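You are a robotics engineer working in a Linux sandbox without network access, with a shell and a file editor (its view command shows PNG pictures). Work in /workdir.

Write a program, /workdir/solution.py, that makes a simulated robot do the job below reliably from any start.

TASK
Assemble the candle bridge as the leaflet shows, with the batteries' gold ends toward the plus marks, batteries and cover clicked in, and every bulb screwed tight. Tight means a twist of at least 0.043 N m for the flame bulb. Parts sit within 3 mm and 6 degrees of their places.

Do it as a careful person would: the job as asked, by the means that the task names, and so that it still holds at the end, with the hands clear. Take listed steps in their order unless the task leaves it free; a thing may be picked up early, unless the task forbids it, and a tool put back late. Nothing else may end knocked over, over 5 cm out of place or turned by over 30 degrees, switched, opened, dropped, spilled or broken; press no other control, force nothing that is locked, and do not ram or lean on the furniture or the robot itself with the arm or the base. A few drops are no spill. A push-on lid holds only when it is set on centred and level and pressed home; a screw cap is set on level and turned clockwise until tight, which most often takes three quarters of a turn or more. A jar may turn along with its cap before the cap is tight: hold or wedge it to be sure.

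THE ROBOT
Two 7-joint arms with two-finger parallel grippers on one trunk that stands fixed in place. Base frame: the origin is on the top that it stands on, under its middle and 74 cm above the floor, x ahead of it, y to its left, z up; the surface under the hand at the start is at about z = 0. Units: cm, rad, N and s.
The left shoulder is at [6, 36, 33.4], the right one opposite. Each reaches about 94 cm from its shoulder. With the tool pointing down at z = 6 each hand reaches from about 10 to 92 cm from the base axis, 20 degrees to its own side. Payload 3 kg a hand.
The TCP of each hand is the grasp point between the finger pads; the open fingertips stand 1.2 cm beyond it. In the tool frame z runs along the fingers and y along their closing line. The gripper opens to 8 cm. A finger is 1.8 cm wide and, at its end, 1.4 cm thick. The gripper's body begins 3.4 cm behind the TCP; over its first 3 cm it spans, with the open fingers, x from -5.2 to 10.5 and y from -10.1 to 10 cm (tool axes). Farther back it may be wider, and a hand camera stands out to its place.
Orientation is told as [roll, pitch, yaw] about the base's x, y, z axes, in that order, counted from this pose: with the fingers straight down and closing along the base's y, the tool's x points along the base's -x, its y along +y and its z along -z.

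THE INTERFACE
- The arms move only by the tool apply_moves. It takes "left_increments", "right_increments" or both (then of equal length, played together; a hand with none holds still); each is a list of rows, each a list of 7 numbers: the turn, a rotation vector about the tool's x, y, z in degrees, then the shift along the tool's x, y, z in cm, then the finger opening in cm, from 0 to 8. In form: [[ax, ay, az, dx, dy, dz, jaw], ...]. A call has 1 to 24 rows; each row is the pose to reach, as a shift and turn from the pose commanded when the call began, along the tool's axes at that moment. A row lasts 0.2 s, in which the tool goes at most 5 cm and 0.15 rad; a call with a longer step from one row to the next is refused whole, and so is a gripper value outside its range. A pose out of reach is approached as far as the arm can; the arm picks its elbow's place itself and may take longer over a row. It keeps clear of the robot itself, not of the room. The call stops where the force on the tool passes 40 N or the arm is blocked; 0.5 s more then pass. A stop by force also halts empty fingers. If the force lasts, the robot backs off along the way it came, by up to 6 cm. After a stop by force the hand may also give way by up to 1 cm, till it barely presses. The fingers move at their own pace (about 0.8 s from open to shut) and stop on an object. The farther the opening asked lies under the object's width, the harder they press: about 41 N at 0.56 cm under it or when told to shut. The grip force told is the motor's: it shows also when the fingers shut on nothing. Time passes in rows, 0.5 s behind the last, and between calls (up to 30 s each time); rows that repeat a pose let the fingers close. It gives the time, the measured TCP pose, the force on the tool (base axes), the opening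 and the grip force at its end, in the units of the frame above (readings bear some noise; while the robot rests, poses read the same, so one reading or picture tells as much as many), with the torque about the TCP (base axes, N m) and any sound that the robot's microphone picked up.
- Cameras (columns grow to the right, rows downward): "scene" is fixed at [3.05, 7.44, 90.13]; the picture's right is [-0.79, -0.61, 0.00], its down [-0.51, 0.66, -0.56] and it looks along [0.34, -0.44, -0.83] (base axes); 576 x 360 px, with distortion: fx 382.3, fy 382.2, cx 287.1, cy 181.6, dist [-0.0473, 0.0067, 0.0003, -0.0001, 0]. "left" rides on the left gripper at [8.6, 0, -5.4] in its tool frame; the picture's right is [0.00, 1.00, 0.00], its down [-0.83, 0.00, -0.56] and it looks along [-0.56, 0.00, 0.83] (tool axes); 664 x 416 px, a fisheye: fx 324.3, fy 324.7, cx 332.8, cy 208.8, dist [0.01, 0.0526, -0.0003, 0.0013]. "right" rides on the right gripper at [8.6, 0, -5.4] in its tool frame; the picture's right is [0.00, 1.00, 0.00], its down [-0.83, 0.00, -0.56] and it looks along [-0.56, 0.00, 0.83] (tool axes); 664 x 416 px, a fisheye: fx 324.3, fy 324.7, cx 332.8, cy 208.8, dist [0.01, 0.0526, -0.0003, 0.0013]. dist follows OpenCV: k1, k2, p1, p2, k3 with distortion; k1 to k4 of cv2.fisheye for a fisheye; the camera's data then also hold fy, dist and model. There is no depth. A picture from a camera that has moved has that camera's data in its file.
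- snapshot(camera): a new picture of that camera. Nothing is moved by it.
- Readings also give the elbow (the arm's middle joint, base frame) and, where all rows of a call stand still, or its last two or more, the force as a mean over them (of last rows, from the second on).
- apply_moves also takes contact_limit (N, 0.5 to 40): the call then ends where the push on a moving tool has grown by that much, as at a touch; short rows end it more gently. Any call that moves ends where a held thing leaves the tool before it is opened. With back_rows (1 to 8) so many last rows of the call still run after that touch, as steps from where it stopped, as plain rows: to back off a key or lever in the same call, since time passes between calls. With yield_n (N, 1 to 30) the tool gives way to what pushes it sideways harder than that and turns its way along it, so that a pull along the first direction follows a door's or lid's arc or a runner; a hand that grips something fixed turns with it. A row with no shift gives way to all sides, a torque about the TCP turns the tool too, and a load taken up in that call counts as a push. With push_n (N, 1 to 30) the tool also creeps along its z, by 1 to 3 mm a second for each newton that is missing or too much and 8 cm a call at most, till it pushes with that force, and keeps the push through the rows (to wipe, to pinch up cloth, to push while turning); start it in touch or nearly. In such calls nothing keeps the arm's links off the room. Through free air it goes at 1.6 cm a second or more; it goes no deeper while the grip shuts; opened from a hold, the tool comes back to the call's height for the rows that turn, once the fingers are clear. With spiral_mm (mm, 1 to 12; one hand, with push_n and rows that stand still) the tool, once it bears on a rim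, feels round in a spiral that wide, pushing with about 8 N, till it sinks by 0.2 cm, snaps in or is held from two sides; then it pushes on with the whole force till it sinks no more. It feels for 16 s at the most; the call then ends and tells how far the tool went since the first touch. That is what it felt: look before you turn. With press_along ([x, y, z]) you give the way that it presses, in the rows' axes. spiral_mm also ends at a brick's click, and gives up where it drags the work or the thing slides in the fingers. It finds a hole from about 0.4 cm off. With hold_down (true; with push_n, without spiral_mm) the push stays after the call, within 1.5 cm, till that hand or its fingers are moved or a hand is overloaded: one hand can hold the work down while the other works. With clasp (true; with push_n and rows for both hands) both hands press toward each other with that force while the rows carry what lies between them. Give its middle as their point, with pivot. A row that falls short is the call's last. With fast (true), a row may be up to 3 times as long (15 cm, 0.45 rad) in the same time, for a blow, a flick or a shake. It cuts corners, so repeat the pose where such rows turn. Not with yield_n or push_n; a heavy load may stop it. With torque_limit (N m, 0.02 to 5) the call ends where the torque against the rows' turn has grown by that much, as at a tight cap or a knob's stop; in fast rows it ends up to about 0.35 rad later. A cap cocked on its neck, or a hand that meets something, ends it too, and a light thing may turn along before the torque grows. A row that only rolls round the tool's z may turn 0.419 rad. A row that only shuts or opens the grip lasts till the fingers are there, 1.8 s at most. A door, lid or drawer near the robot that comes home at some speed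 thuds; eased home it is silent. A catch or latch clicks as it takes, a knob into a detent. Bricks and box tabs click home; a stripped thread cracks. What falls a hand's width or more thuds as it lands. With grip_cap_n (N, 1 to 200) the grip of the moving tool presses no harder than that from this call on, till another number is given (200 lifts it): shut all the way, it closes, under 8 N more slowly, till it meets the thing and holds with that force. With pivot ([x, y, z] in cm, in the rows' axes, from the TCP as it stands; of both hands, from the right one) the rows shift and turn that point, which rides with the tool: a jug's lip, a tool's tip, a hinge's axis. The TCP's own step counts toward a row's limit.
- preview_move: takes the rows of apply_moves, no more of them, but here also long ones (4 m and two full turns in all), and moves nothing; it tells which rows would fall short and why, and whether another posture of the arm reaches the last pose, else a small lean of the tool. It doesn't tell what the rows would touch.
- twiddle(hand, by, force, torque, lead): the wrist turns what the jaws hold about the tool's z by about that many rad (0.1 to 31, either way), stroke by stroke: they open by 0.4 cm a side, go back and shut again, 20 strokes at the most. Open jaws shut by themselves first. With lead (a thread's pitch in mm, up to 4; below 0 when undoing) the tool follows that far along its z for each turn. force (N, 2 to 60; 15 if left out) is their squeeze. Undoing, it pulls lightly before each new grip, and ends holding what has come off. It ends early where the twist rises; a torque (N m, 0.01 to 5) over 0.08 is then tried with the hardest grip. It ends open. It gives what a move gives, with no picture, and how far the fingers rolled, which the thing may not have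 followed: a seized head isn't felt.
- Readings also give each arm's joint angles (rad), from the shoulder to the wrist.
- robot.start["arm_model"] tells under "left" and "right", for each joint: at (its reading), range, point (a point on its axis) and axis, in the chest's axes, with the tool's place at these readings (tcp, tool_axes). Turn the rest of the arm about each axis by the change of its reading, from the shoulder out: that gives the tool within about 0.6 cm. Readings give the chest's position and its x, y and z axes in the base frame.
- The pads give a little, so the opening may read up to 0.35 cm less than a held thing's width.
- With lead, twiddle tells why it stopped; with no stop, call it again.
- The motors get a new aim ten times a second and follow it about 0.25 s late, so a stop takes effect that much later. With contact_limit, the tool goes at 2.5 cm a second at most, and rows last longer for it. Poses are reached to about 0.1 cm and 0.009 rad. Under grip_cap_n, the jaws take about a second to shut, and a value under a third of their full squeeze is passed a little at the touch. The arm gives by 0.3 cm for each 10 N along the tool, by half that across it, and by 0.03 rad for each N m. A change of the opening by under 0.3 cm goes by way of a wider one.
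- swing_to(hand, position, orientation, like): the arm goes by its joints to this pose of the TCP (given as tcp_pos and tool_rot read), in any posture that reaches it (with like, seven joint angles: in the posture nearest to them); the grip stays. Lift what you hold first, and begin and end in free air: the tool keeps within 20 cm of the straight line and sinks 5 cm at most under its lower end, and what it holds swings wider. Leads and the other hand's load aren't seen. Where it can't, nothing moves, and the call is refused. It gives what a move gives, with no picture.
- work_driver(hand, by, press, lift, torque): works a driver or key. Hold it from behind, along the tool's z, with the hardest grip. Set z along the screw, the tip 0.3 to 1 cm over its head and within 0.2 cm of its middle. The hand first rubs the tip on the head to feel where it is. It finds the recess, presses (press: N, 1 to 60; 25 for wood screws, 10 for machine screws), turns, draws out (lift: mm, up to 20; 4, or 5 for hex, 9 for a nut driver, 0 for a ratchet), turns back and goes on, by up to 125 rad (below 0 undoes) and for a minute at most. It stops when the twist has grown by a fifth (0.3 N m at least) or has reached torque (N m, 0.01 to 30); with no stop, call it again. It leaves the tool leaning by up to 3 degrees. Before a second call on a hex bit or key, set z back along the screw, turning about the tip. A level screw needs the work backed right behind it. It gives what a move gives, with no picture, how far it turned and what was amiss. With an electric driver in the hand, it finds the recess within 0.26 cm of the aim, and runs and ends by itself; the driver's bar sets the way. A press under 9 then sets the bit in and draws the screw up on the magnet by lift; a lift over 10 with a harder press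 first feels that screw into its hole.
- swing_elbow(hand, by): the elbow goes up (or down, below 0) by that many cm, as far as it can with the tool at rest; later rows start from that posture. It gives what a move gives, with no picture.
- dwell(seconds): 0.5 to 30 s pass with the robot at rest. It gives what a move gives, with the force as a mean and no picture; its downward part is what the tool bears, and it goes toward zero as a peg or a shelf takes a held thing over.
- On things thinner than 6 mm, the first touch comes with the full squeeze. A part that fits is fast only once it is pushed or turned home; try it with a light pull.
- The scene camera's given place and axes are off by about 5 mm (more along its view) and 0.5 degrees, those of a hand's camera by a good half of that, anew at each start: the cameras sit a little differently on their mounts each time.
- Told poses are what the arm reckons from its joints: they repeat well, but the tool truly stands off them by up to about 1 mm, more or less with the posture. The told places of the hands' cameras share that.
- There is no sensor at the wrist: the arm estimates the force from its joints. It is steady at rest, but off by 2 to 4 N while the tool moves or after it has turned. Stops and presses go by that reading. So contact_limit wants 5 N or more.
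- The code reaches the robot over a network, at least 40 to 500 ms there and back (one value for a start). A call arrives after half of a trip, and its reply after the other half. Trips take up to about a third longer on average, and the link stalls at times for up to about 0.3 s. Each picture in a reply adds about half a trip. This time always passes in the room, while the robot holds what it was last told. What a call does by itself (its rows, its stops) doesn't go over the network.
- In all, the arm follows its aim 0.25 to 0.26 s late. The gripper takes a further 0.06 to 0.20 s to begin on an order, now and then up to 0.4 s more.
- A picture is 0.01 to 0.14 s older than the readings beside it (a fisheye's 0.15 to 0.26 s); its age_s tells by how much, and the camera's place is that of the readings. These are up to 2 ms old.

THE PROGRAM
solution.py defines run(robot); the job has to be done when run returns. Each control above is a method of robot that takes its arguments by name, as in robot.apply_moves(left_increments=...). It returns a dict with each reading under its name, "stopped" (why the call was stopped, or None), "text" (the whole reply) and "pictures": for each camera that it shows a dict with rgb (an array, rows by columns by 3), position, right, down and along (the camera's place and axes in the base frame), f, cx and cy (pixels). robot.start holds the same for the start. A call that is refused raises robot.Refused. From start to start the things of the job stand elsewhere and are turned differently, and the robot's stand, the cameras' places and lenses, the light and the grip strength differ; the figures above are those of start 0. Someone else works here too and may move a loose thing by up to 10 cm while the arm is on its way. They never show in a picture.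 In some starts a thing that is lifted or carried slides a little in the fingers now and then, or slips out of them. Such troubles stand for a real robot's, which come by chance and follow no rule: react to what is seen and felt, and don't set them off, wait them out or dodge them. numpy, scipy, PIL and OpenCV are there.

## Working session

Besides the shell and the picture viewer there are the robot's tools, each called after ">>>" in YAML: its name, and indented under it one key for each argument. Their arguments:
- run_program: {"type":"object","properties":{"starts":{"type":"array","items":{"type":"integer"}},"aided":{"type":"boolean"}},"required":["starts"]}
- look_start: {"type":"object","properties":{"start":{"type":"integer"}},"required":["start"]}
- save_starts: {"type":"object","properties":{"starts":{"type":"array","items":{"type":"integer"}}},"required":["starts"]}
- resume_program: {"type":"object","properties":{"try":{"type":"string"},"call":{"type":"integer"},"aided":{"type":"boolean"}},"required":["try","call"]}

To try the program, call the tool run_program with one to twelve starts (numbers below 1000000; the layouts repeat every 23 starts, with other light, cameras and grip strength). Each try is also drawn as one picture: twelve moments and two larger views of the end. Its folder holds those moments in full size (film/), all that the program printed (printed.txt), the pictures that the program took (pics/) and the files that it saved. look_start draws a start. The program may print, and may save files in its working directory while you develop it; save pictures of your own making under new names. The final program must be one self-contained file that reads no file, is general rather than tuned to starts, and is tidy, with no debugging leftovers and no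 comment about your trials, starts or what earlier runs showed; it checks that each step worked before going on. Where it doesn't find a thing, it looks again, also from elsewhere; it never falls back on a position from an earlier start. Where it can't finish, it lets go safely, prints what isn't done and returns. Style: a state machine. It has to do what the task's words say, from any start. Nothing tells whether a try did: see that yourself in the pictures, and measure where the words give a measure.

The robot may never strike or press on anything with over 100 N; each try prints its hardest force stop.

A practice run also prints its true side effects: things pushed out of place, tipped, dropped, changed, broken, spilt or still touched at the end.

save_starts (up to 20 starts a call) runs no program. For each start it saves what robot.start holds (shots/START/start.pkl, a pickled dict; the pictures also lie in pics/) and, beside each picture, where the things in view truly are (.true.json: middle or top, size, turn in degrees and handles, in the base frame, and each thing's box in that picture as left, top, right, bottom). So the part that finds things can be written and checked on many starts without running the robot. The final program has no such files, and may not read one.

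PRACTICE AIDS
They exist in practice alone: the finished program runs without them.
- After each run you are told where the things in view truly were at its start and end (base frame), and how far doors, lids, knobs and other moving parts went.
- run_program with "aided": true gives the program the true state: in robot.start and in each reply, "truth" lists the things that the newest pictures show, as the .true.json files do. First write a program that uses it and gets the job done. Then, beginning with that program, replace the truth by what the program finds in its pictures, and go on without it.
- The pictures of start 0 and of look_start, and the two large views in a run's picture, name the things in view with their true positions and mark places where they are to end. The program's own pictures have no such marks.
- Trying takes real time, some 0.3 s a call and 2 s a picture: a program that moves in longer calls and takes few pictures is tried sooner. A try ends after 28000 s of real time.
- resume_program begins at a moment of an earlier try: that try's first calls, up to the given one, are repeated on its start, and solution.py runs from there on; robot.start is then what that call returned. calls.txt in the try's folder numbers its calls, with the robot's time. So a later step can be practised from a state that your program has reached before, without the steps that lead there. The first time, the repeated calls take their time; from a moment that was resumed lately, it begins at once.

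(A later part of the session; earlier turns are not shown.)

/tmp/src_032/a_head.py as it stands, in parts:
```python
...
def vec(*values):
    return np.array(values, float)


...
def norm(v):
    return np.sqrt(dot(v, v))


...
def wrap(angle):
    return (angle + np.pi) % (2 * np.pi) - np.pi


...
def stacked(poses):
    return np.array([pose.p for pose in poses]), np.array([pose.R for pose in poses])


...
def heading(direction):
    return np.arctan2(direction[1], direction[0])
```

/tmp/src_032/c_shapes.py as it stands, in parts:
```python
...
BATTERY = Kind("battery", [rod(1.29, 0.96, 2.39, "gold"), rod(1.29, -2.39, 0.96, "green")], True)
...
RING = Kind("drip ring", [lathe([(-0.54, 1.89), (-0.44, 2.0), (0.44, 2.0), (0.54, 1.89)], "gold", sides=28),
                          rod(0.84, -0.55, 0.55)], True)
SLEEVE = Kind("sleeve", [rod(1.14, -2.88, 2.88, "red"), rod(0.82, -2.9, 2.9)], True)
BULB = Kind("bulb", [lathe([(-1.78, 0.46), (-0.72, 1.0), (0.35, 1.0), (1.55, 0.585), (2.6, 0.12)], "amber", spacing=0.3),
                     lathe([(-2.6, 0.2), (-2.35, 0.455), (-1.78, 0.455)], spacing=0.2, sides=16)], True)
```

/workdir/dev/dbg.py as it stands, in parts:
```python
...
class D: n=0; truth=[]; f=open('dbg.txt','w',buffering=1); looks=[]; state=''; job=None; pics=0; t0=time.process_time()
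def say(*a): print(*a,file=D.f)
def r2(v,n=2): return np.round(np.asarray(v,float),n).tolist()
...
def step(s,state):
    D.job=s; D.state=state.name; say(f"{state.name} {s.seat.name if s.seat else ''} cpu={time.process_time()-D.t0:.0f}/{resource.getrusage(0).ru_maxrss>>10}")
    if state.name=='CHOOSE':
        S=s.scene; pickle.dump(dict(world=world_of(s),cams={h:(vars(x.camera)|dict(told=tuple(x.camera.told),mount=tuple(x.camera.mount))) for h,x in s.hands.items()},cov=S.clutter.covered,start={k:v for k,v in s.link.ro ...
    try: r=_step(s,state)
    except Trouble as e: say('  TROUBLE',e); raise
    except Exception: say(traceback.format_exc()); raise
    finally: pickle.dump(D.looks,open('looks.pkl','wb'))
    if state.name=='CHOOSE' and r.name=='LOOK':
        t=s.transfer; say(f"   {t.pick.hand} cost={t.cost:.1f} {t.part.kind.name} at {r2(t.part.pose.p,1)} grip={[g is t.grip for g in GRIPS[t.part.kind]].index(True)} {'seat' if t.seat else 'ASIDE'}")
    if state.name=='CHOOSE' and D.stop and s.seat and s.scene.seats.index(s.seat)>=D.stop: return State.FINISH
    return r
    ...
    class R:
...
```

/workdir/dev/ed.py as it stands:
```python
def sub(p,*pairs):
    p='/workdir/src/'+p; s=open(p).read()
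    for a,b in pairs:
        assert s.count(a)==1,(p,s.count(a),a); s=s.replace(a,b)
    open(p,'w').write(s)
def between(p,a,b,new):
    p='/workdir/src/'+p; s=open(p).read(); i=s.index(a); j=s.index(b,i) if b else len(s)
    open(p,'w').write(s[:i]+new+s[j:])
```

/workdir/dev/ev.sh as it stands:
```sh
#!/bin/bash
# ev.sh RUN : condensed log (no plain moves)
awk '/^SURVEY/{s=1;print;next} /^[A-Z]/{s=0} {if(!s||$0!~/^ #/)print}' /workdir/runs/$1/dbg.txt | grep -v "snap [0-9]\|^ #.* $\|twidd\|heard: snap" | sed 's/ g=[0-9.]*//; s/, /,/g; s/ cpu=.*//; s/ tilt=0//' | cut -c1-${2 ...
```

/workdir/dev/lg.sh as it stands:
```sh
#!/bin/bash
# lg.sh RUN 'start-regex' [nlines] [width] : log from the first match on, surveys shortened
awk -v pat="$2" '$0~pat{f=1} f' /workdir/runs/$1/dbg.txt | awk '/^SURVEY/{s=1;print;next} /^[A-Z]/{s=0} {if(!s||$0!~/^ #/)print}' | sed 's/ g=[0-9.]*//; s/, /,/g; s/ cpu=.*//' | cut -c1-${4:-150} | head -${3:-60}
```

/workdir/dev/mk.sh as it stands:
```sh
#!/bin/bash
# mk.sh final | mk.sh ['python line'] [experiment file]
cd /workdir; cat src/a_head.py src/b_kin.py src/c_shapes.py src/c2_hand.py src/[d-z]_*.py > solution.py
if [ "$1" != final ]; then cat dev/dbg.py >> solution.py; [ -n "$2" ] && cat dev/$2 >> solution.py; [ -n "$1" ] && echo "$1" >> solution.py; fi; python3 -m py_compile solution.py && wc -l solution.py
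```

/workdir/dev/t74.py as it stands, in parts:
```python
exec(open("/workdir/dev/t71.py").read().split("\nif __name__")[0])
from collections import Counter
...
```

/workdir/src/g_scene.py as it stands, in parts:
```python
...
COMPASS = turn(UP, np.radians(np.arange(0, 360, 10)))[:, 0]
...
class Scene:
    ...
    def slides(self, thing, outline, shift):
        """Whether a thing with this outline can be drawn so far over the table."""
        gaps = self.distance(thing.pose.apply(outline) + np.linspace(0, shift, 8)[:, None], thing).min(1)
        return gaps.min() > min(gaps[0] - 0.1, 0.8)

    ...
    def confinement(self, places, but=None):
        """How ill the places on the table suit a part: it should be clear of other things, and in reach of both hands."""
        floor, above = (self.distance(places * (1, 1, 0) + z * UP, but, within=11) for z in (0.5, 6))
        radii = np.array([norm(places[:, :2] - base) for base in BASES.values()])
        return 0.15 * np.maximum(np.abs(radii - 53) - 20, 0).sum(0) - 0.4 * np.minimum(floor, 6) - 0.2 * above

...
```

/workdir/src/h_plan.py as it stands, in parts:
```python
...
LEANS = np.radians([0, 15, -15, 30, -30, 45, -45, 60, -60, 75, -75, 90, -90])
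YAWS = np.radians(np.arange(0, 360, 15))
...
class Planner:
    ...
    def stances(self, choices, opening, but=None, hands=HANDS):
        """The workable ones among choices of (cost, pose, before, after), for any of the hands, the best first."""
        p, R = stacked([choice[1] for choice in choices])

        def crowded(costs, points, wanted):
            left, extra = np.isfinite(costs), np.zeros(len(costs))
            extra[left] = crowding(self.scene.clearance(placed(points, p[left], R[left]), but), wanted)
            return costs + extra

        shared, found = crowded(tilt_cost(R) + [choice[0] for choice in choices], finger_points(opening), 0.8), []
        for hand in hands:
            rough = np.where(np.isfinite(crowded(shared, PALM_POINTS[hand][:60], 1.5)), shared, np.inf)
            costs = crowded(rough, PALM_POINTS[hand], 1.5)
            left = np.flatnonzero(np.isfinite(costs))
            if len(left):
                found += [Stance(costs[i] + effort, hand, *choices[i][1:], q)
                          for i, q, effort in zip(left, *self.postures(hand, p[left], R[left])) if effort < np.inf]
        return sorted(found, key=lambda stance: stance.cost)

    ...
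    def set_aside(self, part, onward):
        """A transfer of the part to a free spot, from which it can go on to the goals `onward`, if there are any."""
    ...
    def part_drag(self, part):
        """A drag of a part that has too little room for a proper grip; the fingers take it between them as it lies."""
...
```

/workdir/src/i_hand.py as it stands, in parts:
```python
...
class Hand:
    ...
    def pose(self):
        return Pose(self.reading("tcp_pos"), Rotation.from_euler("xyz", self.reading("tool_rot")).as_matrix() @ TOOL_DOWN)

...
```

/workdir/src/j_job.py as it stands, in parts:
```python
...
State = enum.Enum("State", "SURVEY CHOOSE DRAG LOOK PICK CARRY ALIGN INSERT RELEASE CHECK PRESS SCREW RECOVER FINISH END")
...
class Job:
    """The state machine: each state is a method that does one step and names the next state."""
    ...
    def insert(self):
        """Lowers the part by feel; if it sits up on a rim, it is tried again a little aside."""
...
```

>>> resume_program:
  try: "032_start177"
  call: 596
  aided: true

```text
start 177: the program ran to its end; ended at 2220 s after 427 calls; force stops 0; side effects: none; picture: runs/033_start177/film.png
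truly, at the start (base frame, cm): candle bridge middle [26.9, -29.5, 7.4], turned 98.0 degrees; drip ring middle [7.1, -20.1, 0.6], turned -156.0 degrees; candle sleeve middle [44.2, 1.3, 2.9], turned -85.0 degrees; drip ring middle [9.6, -5.7, 0.6], turned -42.0 degrees; candle sleeve middle [16.3, -1.4, 2.9], turned -35.0 degrees; drip ring middle [39.5, -20.4, 0.6], turned 99.0 degrees; candle sleeve middle [15.3, -23.0, 2.9], turned -21.0 degrees; drip ring middle [29.4, 1.2, 0.6], turned 91.0 degrees; candle sleeve middle [28.5, -9.4, 2.9], turned -144.0 degrees; drip ring middle [66.1, -0.8, 0.6], turned -66.0 degrees; candle sleeve middle [65.3, 0.2, 4.0], turned -137.0 degrees; flame bulb middle [16.2, -54.4, 2.6], turned 94.0 degrees; flame bulb middle [22.8, -59.7, 2.6], turned 36.0 degrees; flame bulb middle [38.6, -32.2, 2.6], turned -80.0 degrees; flame bulb middle [60.3, -61.5, 2.6], turned 76.0 degrees; flame bulb middle [42.5, -43.3, 2.6], turned -112.0 degrees
truly, at the end (base frame, cm): candle bridge middle [29.2, -27.9, 7.4], turned 97.0 degrees; drip ring middle [26.4, -34.2, 6.2], turned 81.0 degrees; candle sleeve middle [44.0, 1.7, 2.9], turned -83.0 degrees; drip ring middle [25.2, -9.0, 0.6], turned 21.0 degrees; candle sleeve middle [26.4, -34.2, 9.6], turned 36.0 degrees; drip ring middle [27.1, -40.3, 4.0], turned 176.0 degrees; candle sleeve middle [25.7, -28.3, 10.7], turned -74.0 degrees; drip ring middle [31.5, -11.2, 1.7], turned -157.0 degrees; candle sleeve middle [30.4, -8.8, 1.4], turned -107.0 degrees; drip ring middle [51.8, -45.0, 0.6], turned -152.0 degrees; candle sleeve middle [27.1, -40.2, 7.4], turned 117.0 degrees; flame bulb middle [25.7, -28.3, 16.4], turned 172.0 degrees; flame bulb middle [26.4, -34.2, 14.2],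 turned 80.0 degrees; flame bulb middle [27.1, -40.2, 12.0], turned -47.0 degrees; flame bulb middle [25.0, -22.3, 14.2], turned -175.0 degrees; flame bulb middle [24.4, -16.3, 12.0], turned -49.0 degrees
done: sleeve at +0 cm
done: bulb at -12 cm
done: bulb at +12 cm
done: bulb at -6 cm
done: bulb at +6 cm
done: bulb at +0 cm
the candle bridge is assembled
```

```bash
cd /workdir && dev/ev.sh 033_start177 170 | head -70; cat dev/st.py; ls runs/033_start177
```

```text
SURVEY 
CHOOSE 
DRAG sleeve at +0 cm
   sleeve ev=-0.00 ag=0.03 p=[16.18,-19.68,1.14] ax=[-0.16,-0.99,0.0] err=[1.08,3.52,-1.76] 
CHOOSE sleeve at +0 cm
   left cost=4.1 sleeve at [15.2,-23.2,2.9] grip=2 ASIDE
LOOK sleeve at +0 cm
   sleeve ev=0.66 ag=0.86 p=[15.19,-23.13,2.9] ax=[-0.0,0.0,1.0] err=[0.09,0.07,0.0] 
   sleeve ev=0.62 ag=0.76 p=[15.16,-23.17,2.9] ax=[-0.0,-0.0,1.0] err=[0.06,0.03,0.0] 
PICK sleeve at +0 cm
   held d=[-0.0,-0.0,-0.16] rot=[0.0,0.0,-0.0] ev=0.42 ag=0.67 err=[0.03,-0.08,0.12]
CARRY sleeve at +0 cm
ALIGN sleeve at +0 cm
   held d=[-0.03,0.0,-0.12] rot=[0.0,0.02,-0.0] ev=0.49 ag=0.67 err=[0.04,0.0,0.03]
   held d=[-0.02,0.0,-0.13] rot=[0.01,0.01,-0.0] ev=0.49 ag=0.67 err=[-0.01,0.01,0.07] tilt=1
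INSERT sleeve at +0 cm
RELEASE sleeve at +0 cm
   sleeve ev=0.55 ag=0.80 p=[18.02,2.12,2.9] ax=[0.0,0.0,1.0] err=[0.02,0.02,0.0] 
CHOOSE sleeve at +0 cm
   left cost=0.5 sleeve at [18.0,2.1,2.9] grip=0 seat
LOOK sleeve at +0 cm
   sleeve ev=0.57 ag=0.89 p=[18.09,2.1,2.9] ax=[-0.0,0.0,1.0] err=[0.09,-0.0,-0.0] 
   sleeve ev=0.45 ag=0.72 p=[18.03,2.12,2.9] ax=[-0.0,-0.0,1.0] err=[0.03,0.02,-0.0] 
PICK sleeve at +0 cm
   held d=[0.04,0.01,-0.13] rot=[-0.0,-0.01,-0.0] ev=0.46 ag=0.58 err=[0.02,-0.05,0.08] tilt=1
CARRY sleeve at +0 cm
ALIGN sleeve at +0 cm
   held d=[0.03,0.03,-0.15] rot=[0.0,-0.0,0.0] ev=0.31 ag=0.58 err=[0.08,-0.05,0.17] tilt=1
   bridge agree=0.82 p=[29.47,-27.99,0.07] err=[0.17,0.01,0.07] yaw=96.6/97.0
   held d=[0.04,0.04,-0.15] rot=[0.01,-0.0,-0.0] ev=0.28 ag=0.53 err=[0.03,-0.02,0.19]
   bridge agree=0.81 p=[29.44,-27.98,0.07] err=[0.14,0.02,0.07] yaw=96.6/97.0
INSERT sleeve at +0 cm
RELEASE sleeve at +0 cm
CHECK sleeve at +0 cm
   bridge agree=0.78 p=[29.46,-27.98,0.08] err=[0.16,0.02,0.08] yaw=96.6/97.0
   sleeve ev=0.35 ag=0.76 p=[25.77,-28.33,10.59] ax=[-0.01,0.0,1.0] err=[-0.03,0.07,-0.11] off=[-0.21,0.06,-1.29]
CHOOSE sleeve at +0 cm
   left cost=2.1 bulb at [38.6,-32.3,2.6] grip=0 seat
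LOOK bulb at -12 cm
   bulb ev=0.66 ag=0.78 p=[38.7,-32.17,2.6] ax=[-0.0,0.0,1.0] err=[0.1,0.03,-0.0] 
   bulb ev=0.63 ag=0.51 p=[38.68,-32.18,2.6] ax=[-0.0,-0.0,1.0] err=[0.08,0.02,-0.0] 
PICK bulb at -12 cm
   held d=[0.07,0.01,-0.08] rot=[0.01,0.01,-0.0] ev=0.42 ag=0.46 err=[0.02,0.03,0.11]
CARRY bulb at -12 cm
ALIGN bulb at -12 cm
   held d=[0.05,0.0,-0.1] rot=[0.01,0.0,-0.0] ev=0.43 ag=0.63 err=[0.1,-0.04,0.08] tilt=1
   bridge agree=0.79 p=[29.39,-27.89,0.02] err=[0.09,0.11,0.02] yaw=96.9/97.0
   held d=[0.04,0.01,-0.05] rot=[0.01,-0.01,-0.0] ev=0.42 ag=0.64 err=[0.05,-0.04,0.09] tilt=1
   bridge agree=0.76 p=[29.38,-27.91,0.04] err=[0.08,0.09,0.04] yaw=96.9/97.0
INSERT bulb at -12 cm
SCREW bulb at -12 cm
CHECK bulb at -12 cm
   bridge agree=0.76 p=[29.34,-27.89,0.01] err=[0.04,0.11,0.01] yaw=96.8/97.0
   bulb ev=0.65 ag=0.85 p=[27.32,-40.27,12.03] ax=[-0.04,-0.02,1.0] err=[0.12,0.03,0.03] off=[0.03,-0.05,0.02]
CHOOSE bulb at -12 cm
   right cost=2.3 bulb at [42.5,-43.3,2.6] grip=1 seat
LOOK bulb at +12 cm
   bulb ev=0.42 ag=0.80 p=[42.48,-43.31,2.6] ax=[-0.0,0.0,1.0] err=[-0.02,-0.01,-0.0] 
   bulb ev=0.50 ag=0.72 p=[42.48,-43.3,2.6] ax=[0.0,0.0,1.0] err=[-0.02,0.0,-0.0] 
PICK bulb at +12 cm
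   held d=[0.1,-0.01,-0.05] rot=[-0.01,0.0,-0.0] ev=0.46 ag=0.69 err=[-0.02,0.01,0.04]
CARRY bulb at +12 cm
ALIGN bulb at +12 cm
   held d=[0.07,-0.01,-0.05] rot=[-0.01,0.01,-0.0] ev=0.31 ag=0.67 err=[-0.0,-0.05,-0.02]
   bridge agree=0.71 p=[29.36,-27.99,-0.11] err=[0.06,0.01,-0.11] yaw=96.7/97.0
   held d=[0.08,0.0,-0.04] rot=[-0.01,0.01,-0.0] ev=0.41 ag=0.66 err=[-0.01,-0.05,0.04] tilt=1
   bridge agree=0.67 p=[29.37,-27.99,-0.09] err=[0.07,0.01,-0.09] yaw=96.8/97.0
INSERT bulb at +12 cm
RELEASE bulb at +12 cm
CHECK bulb at +12 cm
import re,sys,glob,collections,numpy as np
A=collections.defaultdict(list)
for f in sorted(sum((glob.glob(f'/workdir/runs/{r}*/dbg.txt') for r in sys.argv[1:]),[])):
    st=''; run=f.split('/')[-2]; ins=collections.Counter(); ev=[]
    for l in open(f):
        if re.match('[A-Z]+ ',l):
            st=l.split()[0]; seat=' '.join(l.split()[1:-1]); kind=seat.split(' at')[0]; cpu=l.split('=')[-1].strip()
            if st=='INSERT': ins[seat]+=1
            if st=='SURVEY' and seat: ev.append('survey@'+seat)
        m=re.match(r'   held d=(\[.*?\]) rot=(\[.*?\]) ev=(\S+) ag=(\S+)',l)
        if m:
            d,r=np.array(eval(m[1])),np.array(eval(m[2])); A['held',kind].append((float(m[3]),float(m[4])))
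            if np.abs(d).max()>.2 or np.abs(r).max()>.05: ev.append(f'{st[:2]}:{seat}:d{d.round(1).tolist()}r{r[1]}')
        m=re.match(r'   (\D+) ev=(\S+) (?:ag=\S+ )?p=',l)
        if m: A[st,m[1]].append((float(m[2]),0))
        m=re.match(r'   bridge agree=(\S+)',l)
        if m: A['bridge',kind].append((float(m[1]),0))
        if 'TROUBLE' in l: ev.append('T:'+seat+':'+l[10:45].strip())
    print(run,'cpu',cpu,{k:v for k,v in ins.items() if v>1},*dict.fromkeys(ev),sep=' | ')
if len(sys.argv)>1:
  for k in sorted(A):
    a=np.array(A[k]); print(k,len(a),np.sort(a[:,0])[:4],np.median(a[:,0]).round(2),*((np.sort(a[:,1])[:4],np.median(a[:,1]).round(2)) if k[0]=='held' else ()))
calls.txt
ck1018.pkl
ck597.pkl
ck604.pkl
ck638.pkl
ck663.pkl
ck720.pkl
ck794.pkl
ck868.pkl
ck943.pkl
dbg.txt
film
film.png
looks.pkl
pics
printed.txt
solution.py
```

View /workdir/runs/033_start177/film.png

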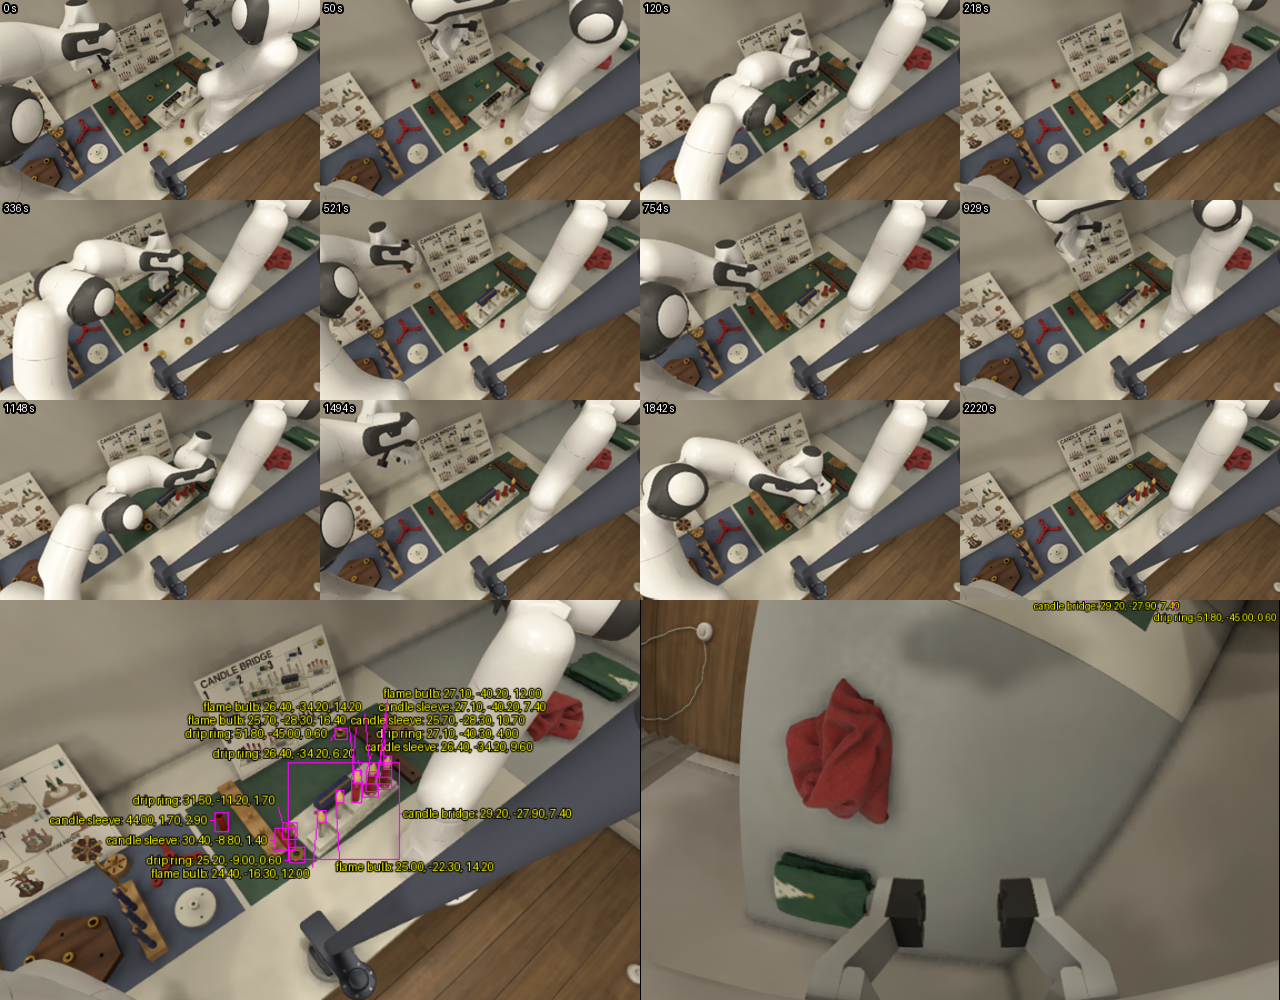

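```bash
cd /workdir && cat > dev/x31.py <<'E'

# ---- forced drags
import os
START=int(os.getcwd().split('start')[-1])
_sg=spot_goals
def spot_goals(part,spot): return [g for g in _sg(part,spot) if part.kind is RING or abs(g[1].R[2,2])<.5]
def script(s):
    global YAWS,LEANS
    S=s.scene; s.seat=S.seats[0]; s.bridge_drags=0; Y,L=YAWS,LEANS
    for kind in (SLEEVE,BULB,BATTERY,RING):
        t=None
        for part in sorted((p for p in S.loose if p.kind is kind),key=lambda p:norm(p.pose.p-(40,0,0))):
            t=s.planner.set_aside(part,None)
            if t: break
        if not t: continue
        s.transfer=t; yield State.LOOK
        part=S.loose[-1]
        if part.kind is not kind: say('  NOT LAID'); continue
        for k,off in enumerate((90,60,75,45)[:1 if kind is RING else 4]):
            if part not in S.loose: say('  LOST'); break
            a=heading(part.axis)+np.radians(off); YAWS=vec(a,a+np.pi); LEANS=np.radians([[0],[30,-30],[15,-15],[45,-45]][(k+START)%4])
            S.ways_off=lambda p:[v for v in sorted(7*COMPASS,key=lambda v:S.confinement((p.pose.p+v)[None],p)[0]) if S.slides(p,p.kind.hull,v)]
            s.haul=s.planner.part_drag(part); YAWS,LEANS=Y,L
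            if not s.haul: say('  NO DRAG',off); continue
            st=s.haul.stance; p0=part.pose; yield State.DRAG
            say('  RESULT',kind.name,off,'tilt',r2(np.degrees(np.arccos(-st.pose.R[2,2])),0),'err',r2(part.pose.p-p0.p-st.after.p+st.pose.p,1),'turned',r2(np.degrees(wrap(heading(part.axis)-heading(p0.R[:,2]))),0),part in S.loose)
    yield State.FINISH
def choose(s):
    if not hasattr(D,'g'): D.g=script(s)
    s.stance=None
    return next(D.g)
Job.choose=choose
E
sed -i "s/if state.name=='CHOOSE' and r.name=='LOOK':/if state.name=='CHOOSE' and r.name=='LOOK' and s.transfer:/" dev/dbg.py; dev/mk.sh "" x31.py
```

```text
2287 solution.py
```

>>> run_program:
  starts: [0,3]
  aided: true

```text
start 0: the program crashed; ended at 100 s after 58 calls; force stops 0; side effects: none; picture: runs/034_start0/film.png
truly, at the start (base frame, cm): candle bridge middle [32.7, -46.1, 7.4], turned -25.0 degrees; drip ring middle [22.4, -18.3, 0.6], turned -45.0 degrees; candle sleeve middle [17.8, -24.1, 2.9], turned -177.0 degrees; drip ring middle [58.8, -11.9, 0.6], turned -32.0 degrees; candle sleeve middle [26.5, -13.4, 1.0], turned -24.0 degrees; drip ring middle [32.1, -15.6, 0.6], turned 96.0 degrees; candle sleeve middle [41.8, -30.3, 2.9], turned 148.0 degrees; drip ring middle [42.7, -14.8, 0.6], turned 26.0 degrees; candle sleeve middle [65.1, -19.2, 1.0], turned -40.0 degrees; drip ring middle [68.4, -14.3, 0.6], turned 75.0 degrees; candle sleeve middle [49.0, -13.4, 1.0], turned -96.0 degrees; flame bulb middle [45.3, -61.9, 2.6], turned 53.0 degrees; flame bulb middle [27.0, -63.0, 2.6], turned 63.0 degrees; flame bulb middle [30.2, -89.0, 2.6], turned 119.0 degrees; flame bulb middle [50.8, -64.4, 2.6], turned 25.0 degrees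; flame bulb middle [36.0, -78.6, 2.6], turned 0.0 degrees
truly, at the end (base frame, cm): candle bridge middle [32.7, -46.1, 7.4], turned -25.0 degrees; drip ring middle [22.4, -18.3, 0.6], turned -45.0 degrees; candle sleeve middle [17.8, -24.1, 2.9], turned -177.0 degrees; drip ring middle [58.8, -11.9, 0.6], turned -32.0 degrees; candle sleeve middle [26.5, -13.4, 1.0], turned -24.0 degrees; drip ring middle [32.1, -15.6, 0.6], turned 96.0 degrees; candle sleeve middle [41.8, -30.3, 2.9], turned 148.0 degrees; drip ring middle [42.7, -14.8, 0.6], turned 26.0 degrees; candle sleeve middle [65.1, -19.2, 1.0], turned -40.0 degrees; drip ring middle [68.4, -14.3, 0.6], turned 75.0 degrees; candle sleeve middle [66.1, -6.0, 1.0], turned 135.0 degrees; flame bulb middle [45.3, -61.9, 2.6], turned 53.0 degrees; battery middle [18.0, -66.6, 1.3], turned -110.0 degrees; battery middle [39.0, -62.0, 1.3], turned 6.0 degrees; battery cover middle [9.8, -75.3, 1.6], turned 23.0 degrees; three-armed yoke middle [45.0, -3.0, 1.4], turned -90.0 degrees
Traceback (most recent call last):
  File "solution.py", line 2246, in run
    if not D.resume: return Job(robot).run()
                            ~~~~~~~~~~~~~~^^
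  File "solution.py", line 1758, in run
    state = self.step(state)
  File "solution.py", line 2218, in step
    try: r=_step(s,state)
           ~~~~~^^^^^^^^^
  File "solution.py", line 1771, in step
    return getattr(self, state.name.lower())()
           ~~~~~~~~~~~~~~~~~~~~~~~~~~~~~~~~~^^
  File "solution.py", line 2286, in choose
    return next(D.g)
  File "solution.py", line 2268, in script
    t=s.planner.set_aside(part,None)
  File "solution.py", line 1431, in set_aside
    transfer = self.transfer([part], goals) or self.transfer([part], goals, spins=72)
               ~~~~~~~~~~~~~^^^^^^^^^^^^^^^
  File "solution.py", line 1411, in transfer
    if bound < least and options(number, None):
                         ~~~~~~~^^^^^^^^^^^^^^
  File "solution.py", line 1401, in options
    return self.stances(place_choices(kind, goals, grip), grip.width + SLACK, None, hands)
           ~~~~~~~~~~~~^^^^^^^^^^^^^^^^^^^^^^^^^^^^^^^^^^^^^^^^^^^^^^^^^^^^^^^^^^^^^^^^^^^
  File "solution.py", line 1349, in stances
    shared, found = crowded(tilt_cost(R) + [choice[0] for choice in choices], finger_points(opening), 0.8), []
                            ~~~~~~~~~^^^
  File "solution.py", line 1233, in tilt_cost
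    tilt = np.arccos(np.clip(-R[..., 2, 2], -1, 1))
                              ~^^^^^^^^^^^
IndexError: too many indices for array: array is 1-dimensional, but 2 were indexed

start 3: the program crashed; ended at 181 s after 105 calls; force stops 0; side effects: none; picture: runs/034_start3/film.png
truly, at the start (base frame, cm): candle bridge middle [36.3, -9.2, 7.4], turned -86.0 degrees; drip ring middle [10.5, -6.0, 0.6], turned -92.0 degrees; candle sleeve middle [52.1, 16.4, 2.9], turned -77.0 degrees; drip ring middle [58.4, 27.2, 0.6], turned -38.0 degrees; candle sleeve middle [30.0, 25.3, 1.0], turned 36.0 degrees; drip ring middle [6.9, 10.8, 0.6], turned 177.0 degrees; candle sleeve middle [51.9, 23.1, 2.9], turned -168.0 degrees; drip ring middle [34.5, 21.0, 0.6], turned 73.0 degrees; candle sleeve middle [44.8, 25.9, 2.9], turned -60.0 degrees; drip ring middle [18.7, 30.4, 0.6], turned 119.0 degrees; candle sleeve middle [22.7, 23.1, 2.9], turned -113.0 degrees; flame bulb middle [22.5, -4.4, 2.6], turned -74.0 degrees; flame bulb middle [49.3, -15.9, 2.6], turned -127.0 degrees; flame bulb middle [48.5, -1.0, 2.6], turned 147.0 degrees; flame bulb middle [42.6, -46.8, 2.6], turned 91.0 degrees; flame bulb middle [7.7, -15.5, 2.6], turned -91.0 degrees
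truly, at the end (base frame, cm): candle bridge middle [36.3, -9.2, 7.4], turned -86.0 degrees; drip ring middle [10.5, -6.0, 0.6], turned -92.0 degrees; candle sleeve middle [16.8, 10.7, 1.0], turned 46.0 degrees; drip ring middle [58.4, 27.2, 0.6], turned -38.0 degrees; candle sleeve middle [30.0, 25.3, 1.0], turned 36.0 degrees; drip ring middle [6.9, 10.8, 0.6], turned 177.0 degrees; candle sleeve middle [51.9, 23.1, 2.9], turned -168.0 degrees; drip ring middle [34.5, 21.0, 0.6], turned 73.0 degrees; candle sleeve middle [44.8, 25.9, 2.9], turned -60.0 degrees; drip ring middle [18.7, 30.4, 0.6], turned 119.0 degrees; candle sleeve middle [22.7, 23.1, 2.9], turned -113.0 degrees; flame bulb middle [22.5, -4.4, 2.6], turned -74.0 degrees; flame bulb middle [49.3, -15.9, 2.6], turned -127.0 degrees; flame bulb middle [48.5, -1.0, 2.6], turned 147.0 degrees; flame bulb middle [42.6, -46.8, 2.6], turned 91.0 degrees; flame bulb middle [7.7, -15.5, 2.6], turned -91.0 degrees
Traceback (most recent call last):
  File "solution.py", line 2246, in run
    if not D.resume: return Job(robot).run()
                            ~~~~~~~~~~~~~~^^
  File "solution.py", line 1758, in run
    state = self.step(state)
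  File "solution.py", line 2218, in step
    try: r=_step(s,state)
           ~~~~~^^^^^^^^^
  File "solution.py", line 1771, in step
    return getattr(self, state.name.lower())()
           ~~~~~~~~~~~~~~~~~~~~~~~~~~~~~~~~~^^
  File "solution.py", line 2286, in choose
    return next(D.g)
  File "solution.py", line 2268, in script
    t=s.planner.set_aside(part,None)
  File "solution.py", line 1431, in set_aside
    transfer = self.transfer([part], goals) or self.transfer([part], goals, spins=72)
               ~~~~~~~~~~~~~^^^^^^^^^^^^^^^
  File "solution.py", line 1411, in transfer
    if bound < least and options(number, None):
                         ~~~~~~~^^^^^^^^^^^^^^
  File "solution.py", line 1401, in options
    return self.stances(place_choices(kind, goals, grip), grip.width + SLACK, None, hands)
           ~~~~~~~~~~~~^^^^^^^^^^^^^^^^^^^^^^^^^^^^^^^^^^^^^^^^^^^^^^^^^^^^^^^^^^^^^^^^^^^
  File "solution.py", line 1349, in stances
    shared, found = crowded(tilt_cost(R) + [choice[0] for choice in choices], finger_points(opening), 0.8), []
                            ~~~~~~~~~^^^
  File "solution.py", line 1233, in tilt_cost
    tilt = np.arccos(np.clip(-R[..., 2, 2], -1, 1))
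                              ~^^^^^^^^^^^
IndexError: too many indices for array: array is 1-dimensional, but 2 were indexed
```

```bash
cd /workdir && cat > /tmp/e.py <<'E'
import sys; sys.path.insert(0,'/workdir/dev')
from ed import *
sub('h_plan.py',('''        p, R = stacked([choice[1] for choice in choices])
''','''        if not choices:
            return []
        p, R = stacked([choice[1] for choice in choices])
'''))
E
python3 /tmp/e.py; dev/ev.sh 034_start3 170 | head -50;  dev/ev.sh 034_start0 170 | tail -32 | head -12
```

```text
SURVEY 
CHOOSE 
   right cost=3.2 sleeve at [52.1,16.5,2.9] grip=10 ASIDE
LOOK battery at -3 cm
   sleeve ev=0.65 ag=0.63 p=[52.14,16.36,2.9] ax=[0.0,-0.0,1.0] err=[0.04,-0.04,-0.0] 
   sleeve ev=0.65 ag=0.71 p=[52.16,16.39,2.9] ax=[0.0,0.0,1.0] err=[0.06,-0.01,-0.0] 
PICK battery at -3 cm
   held d=[0.06,-0.02,-0.15] rot=[-0.0,-0.01,0.0] ev=0.76 ag=0.60 err=[-0.06,0.0,0.05]
CARRY battery at -3 cm
ALIGN battery at -3 cm
   held d=[0.07,-0.01,-0.17] rot=[-0.0,-0.02,-0.0] ev=0.84 ag=0.71 err=[-0.03,0.0,0.09] tilt=90
   held d=[0.07,-0.0,-0.17] rot=[-0.0,-0.01,-0.0] ev=0.82 ag=0.60 err=[0.0,0.05,0.05] tilt=91
INSERT battery at -3 cm
RELEASE battery at -3 cm
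   sleeve ev=0.75 ag=0.62 p=[17.97,4.06,1.14] ax=[-0.01,1.0,0.0] err=[0.07,0.06,0.14] tilt=90 
CHOOSE battery at -3 cm
  NO DRAG 90
DRAG battery at -3 cm
   sleeve ev=0.67 ag=0.67 p=[18.0,4.02,1.14] ax=[-0.01,1.0,0.0] err=[0.1,0.02,0.14] tilt=90 
   sleeve ev=0.62 ag=0.72 p=[16.76,10.95,1.14] ax=[-0.02,1.0,0.0] err=[0.06,0.05,0.14] tilt=90 
CHOOSE battery at -3 cm
  RESULT sleeve 60 tilt 0.0 err [0.0,-0.0,0.0] turned 1.0 True
DRAG battery at -3 cm
   sleeve ev=0.77 ag=0.65 p=[16.73,10.92,1.14] ax=[-0.03,1.0,0.0] err=[0.03,0.02,0.14] tilt=90 
   sleeve ev=0.76 ag=0.66 p=[16.78,3.86,1.14] ax=[-0.02,1.0,0.0] err=[0.08,0.06,0.14] tilt=90 
CHOOSE battery at -3 cm
  RESULT sleeve 75 tilt 30.0 err [0.0,-0.1,-0.0] turned -0.0 True
DRAG battery at -3 cm
   sleeve ev=0.66 ag=0.61 p=[16.79,3.85,1.14] ax=[-0.02,1.0,0.0] err=[0.09,0.05,0.14] tilt=90 
   sleeve ev=0.01 ag=0.18 p=[16.49,10.59,1.14] ax=[-0.07,1.0,0.0] err=[-0.31,-0.11,0.14] tilt=90 
CHOOSE battery at -3 cm
  RESULT sleeve 45 tilt 15.0 err [0.0,-0.1,0.0] turned 45.0 True
Traceback (most recent call last):
  File "solution.py",line 2218,in step
    try: r=_step(s,state)
           ~~~~~^^^^^^^^^
  File "solution.py",line 1771,in step
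    return getattr(self,state.name.lower())()
           ~~~~~~~~~~~~~~~~~~~~~~~~~~~~~~~~~^^
  File "solution.py",line 2286,in choose
    return next(D.g)
  File "solution.py",line 2268,in script
    t=s.planner.set_aside(part,None)
  File "solution.py",line 1431,in set_aside
    transfer = self.transfer([part],goals) or self.transfer([part],goals,spins=72)
               ~~~~~~~~~~~~~^^^^^^^^^^^^^^^
  File "solution.py",line 1411,in transfer
    if bound < least and options(number,None):
                         ~~~~~~~^^^^^^^^^^^^^^
  File "solution.py",line 1401,in options
  NO DRAG 90
Traceback (most recent call last):
  File "solution.py",line 2218,in step
    try: r=_step(s,state)
           ~~~~~^^^^^^^^^
  File "solution.py",line 1771,in step
    return getattr(self,state.name.lower())()
           ~~~~~~~~~~~~~~~~~~~~~~~~~~~~~~~~~^^
  File "solution.py",line 2286,in choose
```

```bash
cd /workdir && sed -i 's/for kind in (SLEEVE,BULB,BATTERY,RING)/for kind in (BULB,BATTERY,RING)/' dev/x31.py && dev/mk.sh "" x31.py
```

```text
2289 solution.py
```

>>> run_program:
  starts: [4,3]
  aided: true

```text
start 4: the program ran to its end; ended at 264 s after 134 calls; force stops 0; side effects: none; picture: runs/035_start4/film.png
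truly, at the start (base frame, cm): candle bridge middle [33.3, 1.5, 7.4], turned -90.0 degrees; drip ring middle [26.5, 34.7, 0.6], turned -70.0 degrees; candle sleeve middle [34.0, 37.6, 2.9], turned 63.0 degrees; drip ring middle [46.9, 9.5, 0.6], turned 98.0 degrees; candle sleeve middle [14.4, 20.7, 2.9], turned -151.0 degrees; drip ring middle [57.6, 42.2, 0.6], turned -28.0 degrees; candle sleeve middle [25.6, 35.3, 4.0], turned 132.0 degrees; drip ring middle [8.8, 23.1, 0.6], turned -104.0 degrees; candle sleeve middle [23.1, 0.1, 2.9], turned -77.0 degrees; drip ring middle [49.0, 31.3, 0.6], turned 39.0 degrees; candle sleeve middle [47.2, 5.8, 2.9], turned -157.0 degrees; flame bulb middle [43.7, -1.0, 2.6], turned -105.0 degrees; flame bulb middle [27.1, -35.7, 2.6], turned 21.0 degrees; flame bulb middle [35.8, -32.6, 2.6], turned 144.0 degrees; flame bulb middle [28.4, -26.1, 2.6], turned 102.0 degrees; flame bulb middle [50.0, -8.6, 2.6], turned 130.0 degrees
truly, at the end (base frame, cm): candle bridge middle [33.3, 1.5, 7.4], turned -90.0 degrees; drip ring middle [26.5, 34.7, 0.6], turned -70.0 degrees; candle sleeve middle [34.0, 37.6, 2.9], turned 63.0 degrees; drip ring middle [47.9, 15.9, 0.6], turned 67.0 degrees; candle sleeve middle [14.4, 20.7, 2.9], turned -151.0 degrees; drip ring middle [57.6, 42.2, 0.6], turned -28.0 degrees; candle sleeve middle [25.6, 35.3, 4.0], turned 132.0 degrees; drip ring middle [8.8, 23.1, 0.6], turned -104.0 degrees; candle sleeve middle [23.1, 0.1, 2.9], turned -77.0 degrees; drip ring middle [49.0, 31.3, 0.6], turned 39.0 degrees; candle sleeve middle [47.2, 5.8, 2.9], turned -157.0 degrees; flame bulb middle [43.7, -1.0, 2.6], turned -105.0 degrees; flame bulb middle [27.1, -35.7, 2.6], turned 21.0 degrees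; flame bulb middle [35.8, -32.6, 2.6], turned 144.0 degrees; flame bulb middle [17.8, 6.0, 1.0], turned 180.0 degrees; flame bulb middle [50.0, -8.6, 2.6], turned 130.0 degrees
drag: the hand met something on its way to the bulb
not done: battery at -3 cm, battery at +3 cm, cover at +0 cm, drip ring at -12 cm, drip ring at +12 cm, drip ring at -6 cm, drip ring at +6 cm, drip ring at +0 cm, sleeve at -12 cm, sleeve at +12 cm, sleeve at -6 cm, sleeve at +6 cm, sleeve at +0 cm, bulb at -12 cm, bulb at +12 cm, bulb at -6 cm, bulb at +6 cm, bulb at +0 cm

start 3: the program ran to its end; ended at 232 s after 129 calls; force stops 0; side effects: none; picture: runs/035_start3/film.png
truly, at the start (base frame, cm): candle bridge middle [36.3, -9.2, 7.4], turned -86.0 degrees; drip ring middle [10.5, -6.0, 0.6], turned -92.0 degrees; candle sleeve middle [52.1, 16.4, 2.9], turned -77.0 degrees; drip ring middle [58.4, 27.2, 0.6], turned -38.0 degrees; candle sleeve middle [30.0, 25.3, 1.0], turned 36.0 degrees; drip ring middle [6.9, 10.8, 0.6], turned 177.0 degrees; candle sleeve middle [51.9, 23.1, 2.9], turned -168.0 degrees; drip ring middle [34.5, 21.0, 0.6], turned 73.0 degrees; candle sleeve middle [44.8, 25.9, 2.9], turned -60.0 degrees; drip ring middle [18.7, 30.4, 0.6], turned 119.0 degrees; candle sleeve middle [22.7, 23.1, 2.9], turned -113.0 degrees; flame bulb middle [22.5, -4.4, 2.6], turned -74.0 degrees; flame bulb middle [49.3, -15.9, 2.6], turned -127.0 degrees; flame bulb middle [48.5, -1.0, 2.6], turned 147.0 degrees; flame bulb middle [42.6, -46.8, 2.6], turned 91.0 degrees; flame bulb middle [7.7, -15.5, 2.6], turned -91.0 degrees
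truly, at the end (base frame, cm): candle bridge middle [36.3, -9.2, 7.4], turned -86.0 degrees; drip ring middle [10.5, -6.0, 0.6], turned -92.0 degrees; candle sleeve middle [52.1, 16.4, 2.9], turned -77.0 degrees; drip ring middle [58.4, 27.2, 0.6], turned -38.0 degrees; candle sleeve middle [30.0, 25.3, 1.0], turned 36.0 degrees; drip ring middle [6.9, 10.8, 0.6], turned 177.0 degrees; candle sleeve middle [51.9, 23.1, 2.9], turned -168.0 degrees; drip ring middle [14.9, -1.5, 0.6], turned -140.0 degrees; candle sleeve middle [44.8, 25.9, 2.9], turned -60.0 degrees; drip ring middle [18.7, 30.4, 0.6], turned 119.0 degrees; candle sleeve middle [22.7, 23.1, 2.9], turned -113.0 degrees; flame bulb middle [18.5, 4.0, 1.0], turned 180.0 degrees; flame bulb middle [49.3, -15.9, 2.6], turned -127.0 degrees; flame bulb middle [48.5, -1.0, 2.6], turned 147.0 degrees; flame bulb middle [42.6, -46.8, 2.6], turned 91.0 degrees; flame bulb middle [7.7, -15.5, 2.6], turned -91.0 degrees
drag: the hand met something on its way to the bulb
not done: battery at -3 cm, battery at +3 cm, cover at +0 cm, drip ring at -12 cm, drip ring at +12 cm, drip ring at -6 cm, drip ring at +6 cm, drip ring at +0 cm, sleeve at -12 cm, sleeve at +12 cm, sleeve at -6 cm, sleeve at +6 cm, sleeve at +0 cm, bulb at -12 cm, bulb at +12 cm, bulb at -6 cm, bulb at +6 cm, bulb at +0 cm
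```

```bash
cd /workdir && grep -h "RESULT\|NO DRAG\|LOST\|TROUBLE\|NOT LAID" runs/035*/dbg.txt
```

```text
  TROUBLE the hand met something on its way to the bulb
  RESULT bulb 90 tilt 45.0 err [-1.1, 6.8, -0.6] turned -0.0 True
  NO DRAG 60
  NO DRAG 75
  NO DRAG 45
  NOT LAID
  RESULT drip ring 90 tilt 45.0 err [0.1, 0.1, 0.0] turned 36.0 True
  TROUBLE the hand met something on its way to the bulb
  RESULT bulb 90 tilt 0.0 err [-1.0, -6.9, -0.5] turned -2.0 True
  NO DRAG 60
  NO DRAG 75
  NO DRAG 45
  NO DRAG 90
  NO DRAG 60
  NO DRAG 75
  NO DRAG 45
  NO DRAG 90
```

```bash
cd /workdir && dev/lg.sh 035_start3 'CARRY' 62 170 | grep -v "snap"; dev/ev.sh 035_start4 | grep -A22 "RESULT bulb"
```

```text
CARRY battery at -3 cm
 swing_to REFUSED : it found no way there; nothing moved [18.0,3.9,22.3] [1.32,0.06,0.01,2.26,-0.12,1.34,-3.32]
 #46 swing r t=94 p=[20.35,0.47,15.03] r=[0.79,0.03,-3.02] F=[-3.9,1.1,0.5] o=1.9 [1.3,0.3,0.1,2.2,-0.3,1.4,-1.7] 
 #47 swing r t=96 p=[18.02,3.95,22.37] r=[-0.0,-0.52,-1.57] F=[-1.9,-0.4,-1.0] o=1.9 [1.2,0.1,0.2,2.3,-0.1,1.3,-3.3] 
 #48 swing r t=98 p=[17.98,3.96,10.86] r=[0.0,-0.52,-1.57] F=[-2.2,-2.3,0.5] o=1.9 [1.2,0.3,0.1,2.3,-0.2,1.1,-3.3] 
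ALIGN battery at -3 cm
   held d=[0.04,-0.01,-0.04] rot=[0.0,-0.01,-0.0] ev=0.12 ag=0.60 err=[-0.04,0.04,0.08] tilt=90
 #51 apply* r t=102 p=[18.01,3.96,5.79] r=[0.0,-0.51,-1.57] F=[-0.8,1.1,-2.2] o=1.9  
   held d=[0.04,-0.02,-0.06] rot=[-0.0,-0.02,-0.0] ev=0.10 ag=0.59 err=[-0.1,0.07,0.05] tilt=89
 #54 apply r t=104 p=[18.06,4.03,5.79] r=[0.0,-0.51,-1.57] F=[-0.9,1.2,-1.9] o=1.9  
INSERT battery at -3 cm
 #55 apply* r t=106 p=[18.02,4.06,4.13] r=[0.0,-0.51,-1.57] F=[0.9,0.1,-0.2] o=1.9  
 #56 apply* r t=108 p=[18.13,4.06,1.82] r=[0.0,-0.51,-1.57] F=[-1.2,1.8,2.1] o=1.9  
RELEASE battery at -3 cm
 #57 apply r t=109 p=[18.12,4.04,1.82] r=[-0.0,-0.51,-1.57] F=[-1.3,1.1,0.9] o=2.51  
 #58 apply r t=111 p=[18.07,3.97,9.82] r=[-0.0,-0.5,-1.57] F=[-0.3,-0.6,0.3] o=2.51  
   bulb ev=0.57 ag=0.78 p=[18.48,4.11,1.16] ax=[0.0,1.0,0.02] err=[-0.02,0.11,0.16] tilt=90 
CHOOSE battery at -3 cm
DRAG battery at -3 cm
 #61 swing r t=114 p=[17.97,3.98,30.02] r=[-0.0,-0.5,-1.57] F=[-0.6,-0.2,-1.2] o=2.51 [1.2,-0.1,0.2,2.2,-0.1,1.5,-3.3] 
 #62 swing r t=117 p=[54.87,-34.03,36.96] r=[0.25,-0.04,1.76] F=[-1.9,1.4,2.0] o=2.51 [0.9,-0.1,-0.8,2.0,-0.0,1.5,-1.7] 
 #63 swing r t=120 p=[49.49,-64.8,39.61] r=[0.16,0.07,0.29] F=[2.0,-5.6,-0.8] o=2.51 [0.8,-0.1,-1.3,1.9,-0.0,1.4,-0.9] 
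 #64 swing r t=122 p=[25.33,-87.89,41.19] r=[0.1,0.09,-1.19] F=[5.2,-8.4,-1.5] o=2.51 [0.6,-0.1,-1.8,1.8,-0.0,1.4,0.0] 
 #65 swing l t=124 p=[47.41,65.47,35.93] r=[-0.21,0.23,0.81] F=[2.8,1.7,-2.1] o=7.99 [0.7,-0.1,-1.3,2.0,0.2,1.4,0.1] 
 #66 swing l t=126 p=[52.03,36.84,31.05] r=[-0.26,0.4,0.45] F=[2.0,0.9,-1.0] o=7.99 [0.5,-0.1,-0.7,2.2,0.3,1.3,0.2] 
 #67 swing l t=129 p=[18.89,4.11,18.52] r=[0.0,0.79,0.0] F=[0.5,1.4,-0.6] o=7.99 [0.3,-0.1,0.6,2.6,0.6,1.3,0.5] 
 #68 swing l t=130 p=[18.86,4.11,10.83] r=[0.0,0.78,0.0] F=[1.1,1.9,0.7] o=7.99 [0.3,0.2,0.6,2.6,0.6,1.0,0.5] 
 #69 apply l t=131 p=[18.84,4.13,10.82] r=[0.0,0.78,0.0] F=[0.8,1.7,1.2] o=6.2  
   bulb ev=0.58 ag=0.76 p=[18.57,4.03,0.57] ax=[0.0,1.0,-0.08] err=[0.07,0.03,-0.43] tilt=90 
 #72 apply* l t=136 p=[19.09,4.08,4.23] r=[-0.14,0.78,-0.1] F=[-0.1,0.0,-1.2] o=6.2  
 #73 apply* l t=138 p=[18.99,4.05,1.96] r=[-0.15,0.78,-0.12] F=[0.7,-0.6,1.9] o=6.19  
  TROUBLE the hand met something on its way to the bulb
RECOVER battery at -3 cm
 #75 apply l t=140 p=[19.01,4.02,2.01] r=[-0.15,0.78,-0.12] F=[0.6,-1.6,1.8] o=7.15  
 #76 apply l t=141 p=[19.01,4.11,9.97] r=[-0.15,0.78,-0.12] F=[0.2,-0.6,-0.5] o=7.2  
CHOOSE battery at -3 cm
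  RESULT bulb 90 tilt 45.0 err [-1.1,6.8,-0.6] turned -0.0 True
  NO DRAG 60
  NO DRAG 75
  NO DRAG 45
   left cost=2.3 battery at [21.4,-16.9,2.2] grip=12 ASIDE
LOOK battery at -3 cm
 #77 swing l t=146 p=[19.46,-11.52,29.99] r=[-0.12,-0.4,-0.94] F=[-1.3,-2.6,-0.2] o=7.2 [1.8,-0.3,-0.6,2.6,-0.4,0.4,0.6] 
 #78 swing l t=148 p=[19.44,-11.46,14.67] r=[-0.12,-0.4,-0.94] F=[-1.1,-3.6,1.6] o=7.2 [1.5,0.1,-0.2,2.7,0.0,-0.1,0.3] 
   battery ev=0.04 ag=0.23 p=[21.75,-16.91,2.48] ax=[0.3,-0.38,0.88]  
CHOOSE battery at -3 cm
  NOT LAID
   left cost=0.4 drip ring at [34.4,21.0,0.6] grip=0 ASIDE
LOOK battery at -3 cm
 #81 swing l t=155 p=[34.41,20.94,14.35] r=[0.0,-0.0,2.88] F=[-3.3,-4.1,1.8] o=7.2 [0.4,-0.3,0.1,3.0,0.0,0.5,-2.9] 
   drip ring ev=0.63 ag=0.68 p=[34.5,21.0,0.55] ax=[0.0,-0.0,1.0] err=[-0.0,-0.0,-0.05] tilt=0 
 #84 apply* l t=159 p=[34.5,20.99,8.42] r=[0.0,0.0,2.88] F=[-0.3,0.1,1.2] o=4.79  
   drip ring ev=0.57 ag=0.71 p=[34.48,21.01,0.55] ax=[0.0,-0.0,1.0] err=[-0.02,0.01,-0.05] tilt=0 
 #87 apply* l t=162 p=[34.54,21.03,5.42] r=[0.0,0.0,2.88] F=[1.0,0.9,-0.1] o=4.79  
PICK battery at -3 cm
  RESULT bulb 90 tilt 0.0 err [-1.0,-6.9,-0.5] turned -2.0 True
  NO DRAG 60
  NO DRAG 75
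  NO DRAG 45
   left cost=0.8 battery at [18.8,-28.1,1.3] grip=0 ASIDE
LOOK battery at -3 cm
   battery ev=0.69 ag=0.80 p=[19.01,-28.04,1.29] ax=[0.03,-1.0,0.0]  
   battery ev=0.49 ag=0.85 p=[18.99,-28.04,1.29] ax=[0.02,-1.0,0.0]  
PICK battery at -3 cm
   held d=[-0.02,-0.06,-0.04] rot=[-0.0,0.01,0.0] ev=0.19 ag=0.69 
CARRY battery at -3 cm
ALIGN battery at -3 cm
   held d=[-0.06,-0.06,-0.02] rot=[-0.0,0.01,-0.0] ev=0.42 ag=0.66 
   held d=[-0.07,-0.06,-0.03] rot=[-0.0,0.01,-0.0] ev=0.43 ag=0.73 
INSERT battery at -3 cm
RELEASE battery at -3 cm
   battery ev=0.58 ag=0.76 p=[21.97,-6.09,1.28] ax=[0.71,0.7,-0.04]  
CHOOSE battery at -3 cm
  NO DRAG 90
  NO DRAG 60
  NO DRAG 75
  NO DRAG 45
   left cost=2.8 drip ring at [46.9,9.4,0.6] grip=1 ASIDE
```

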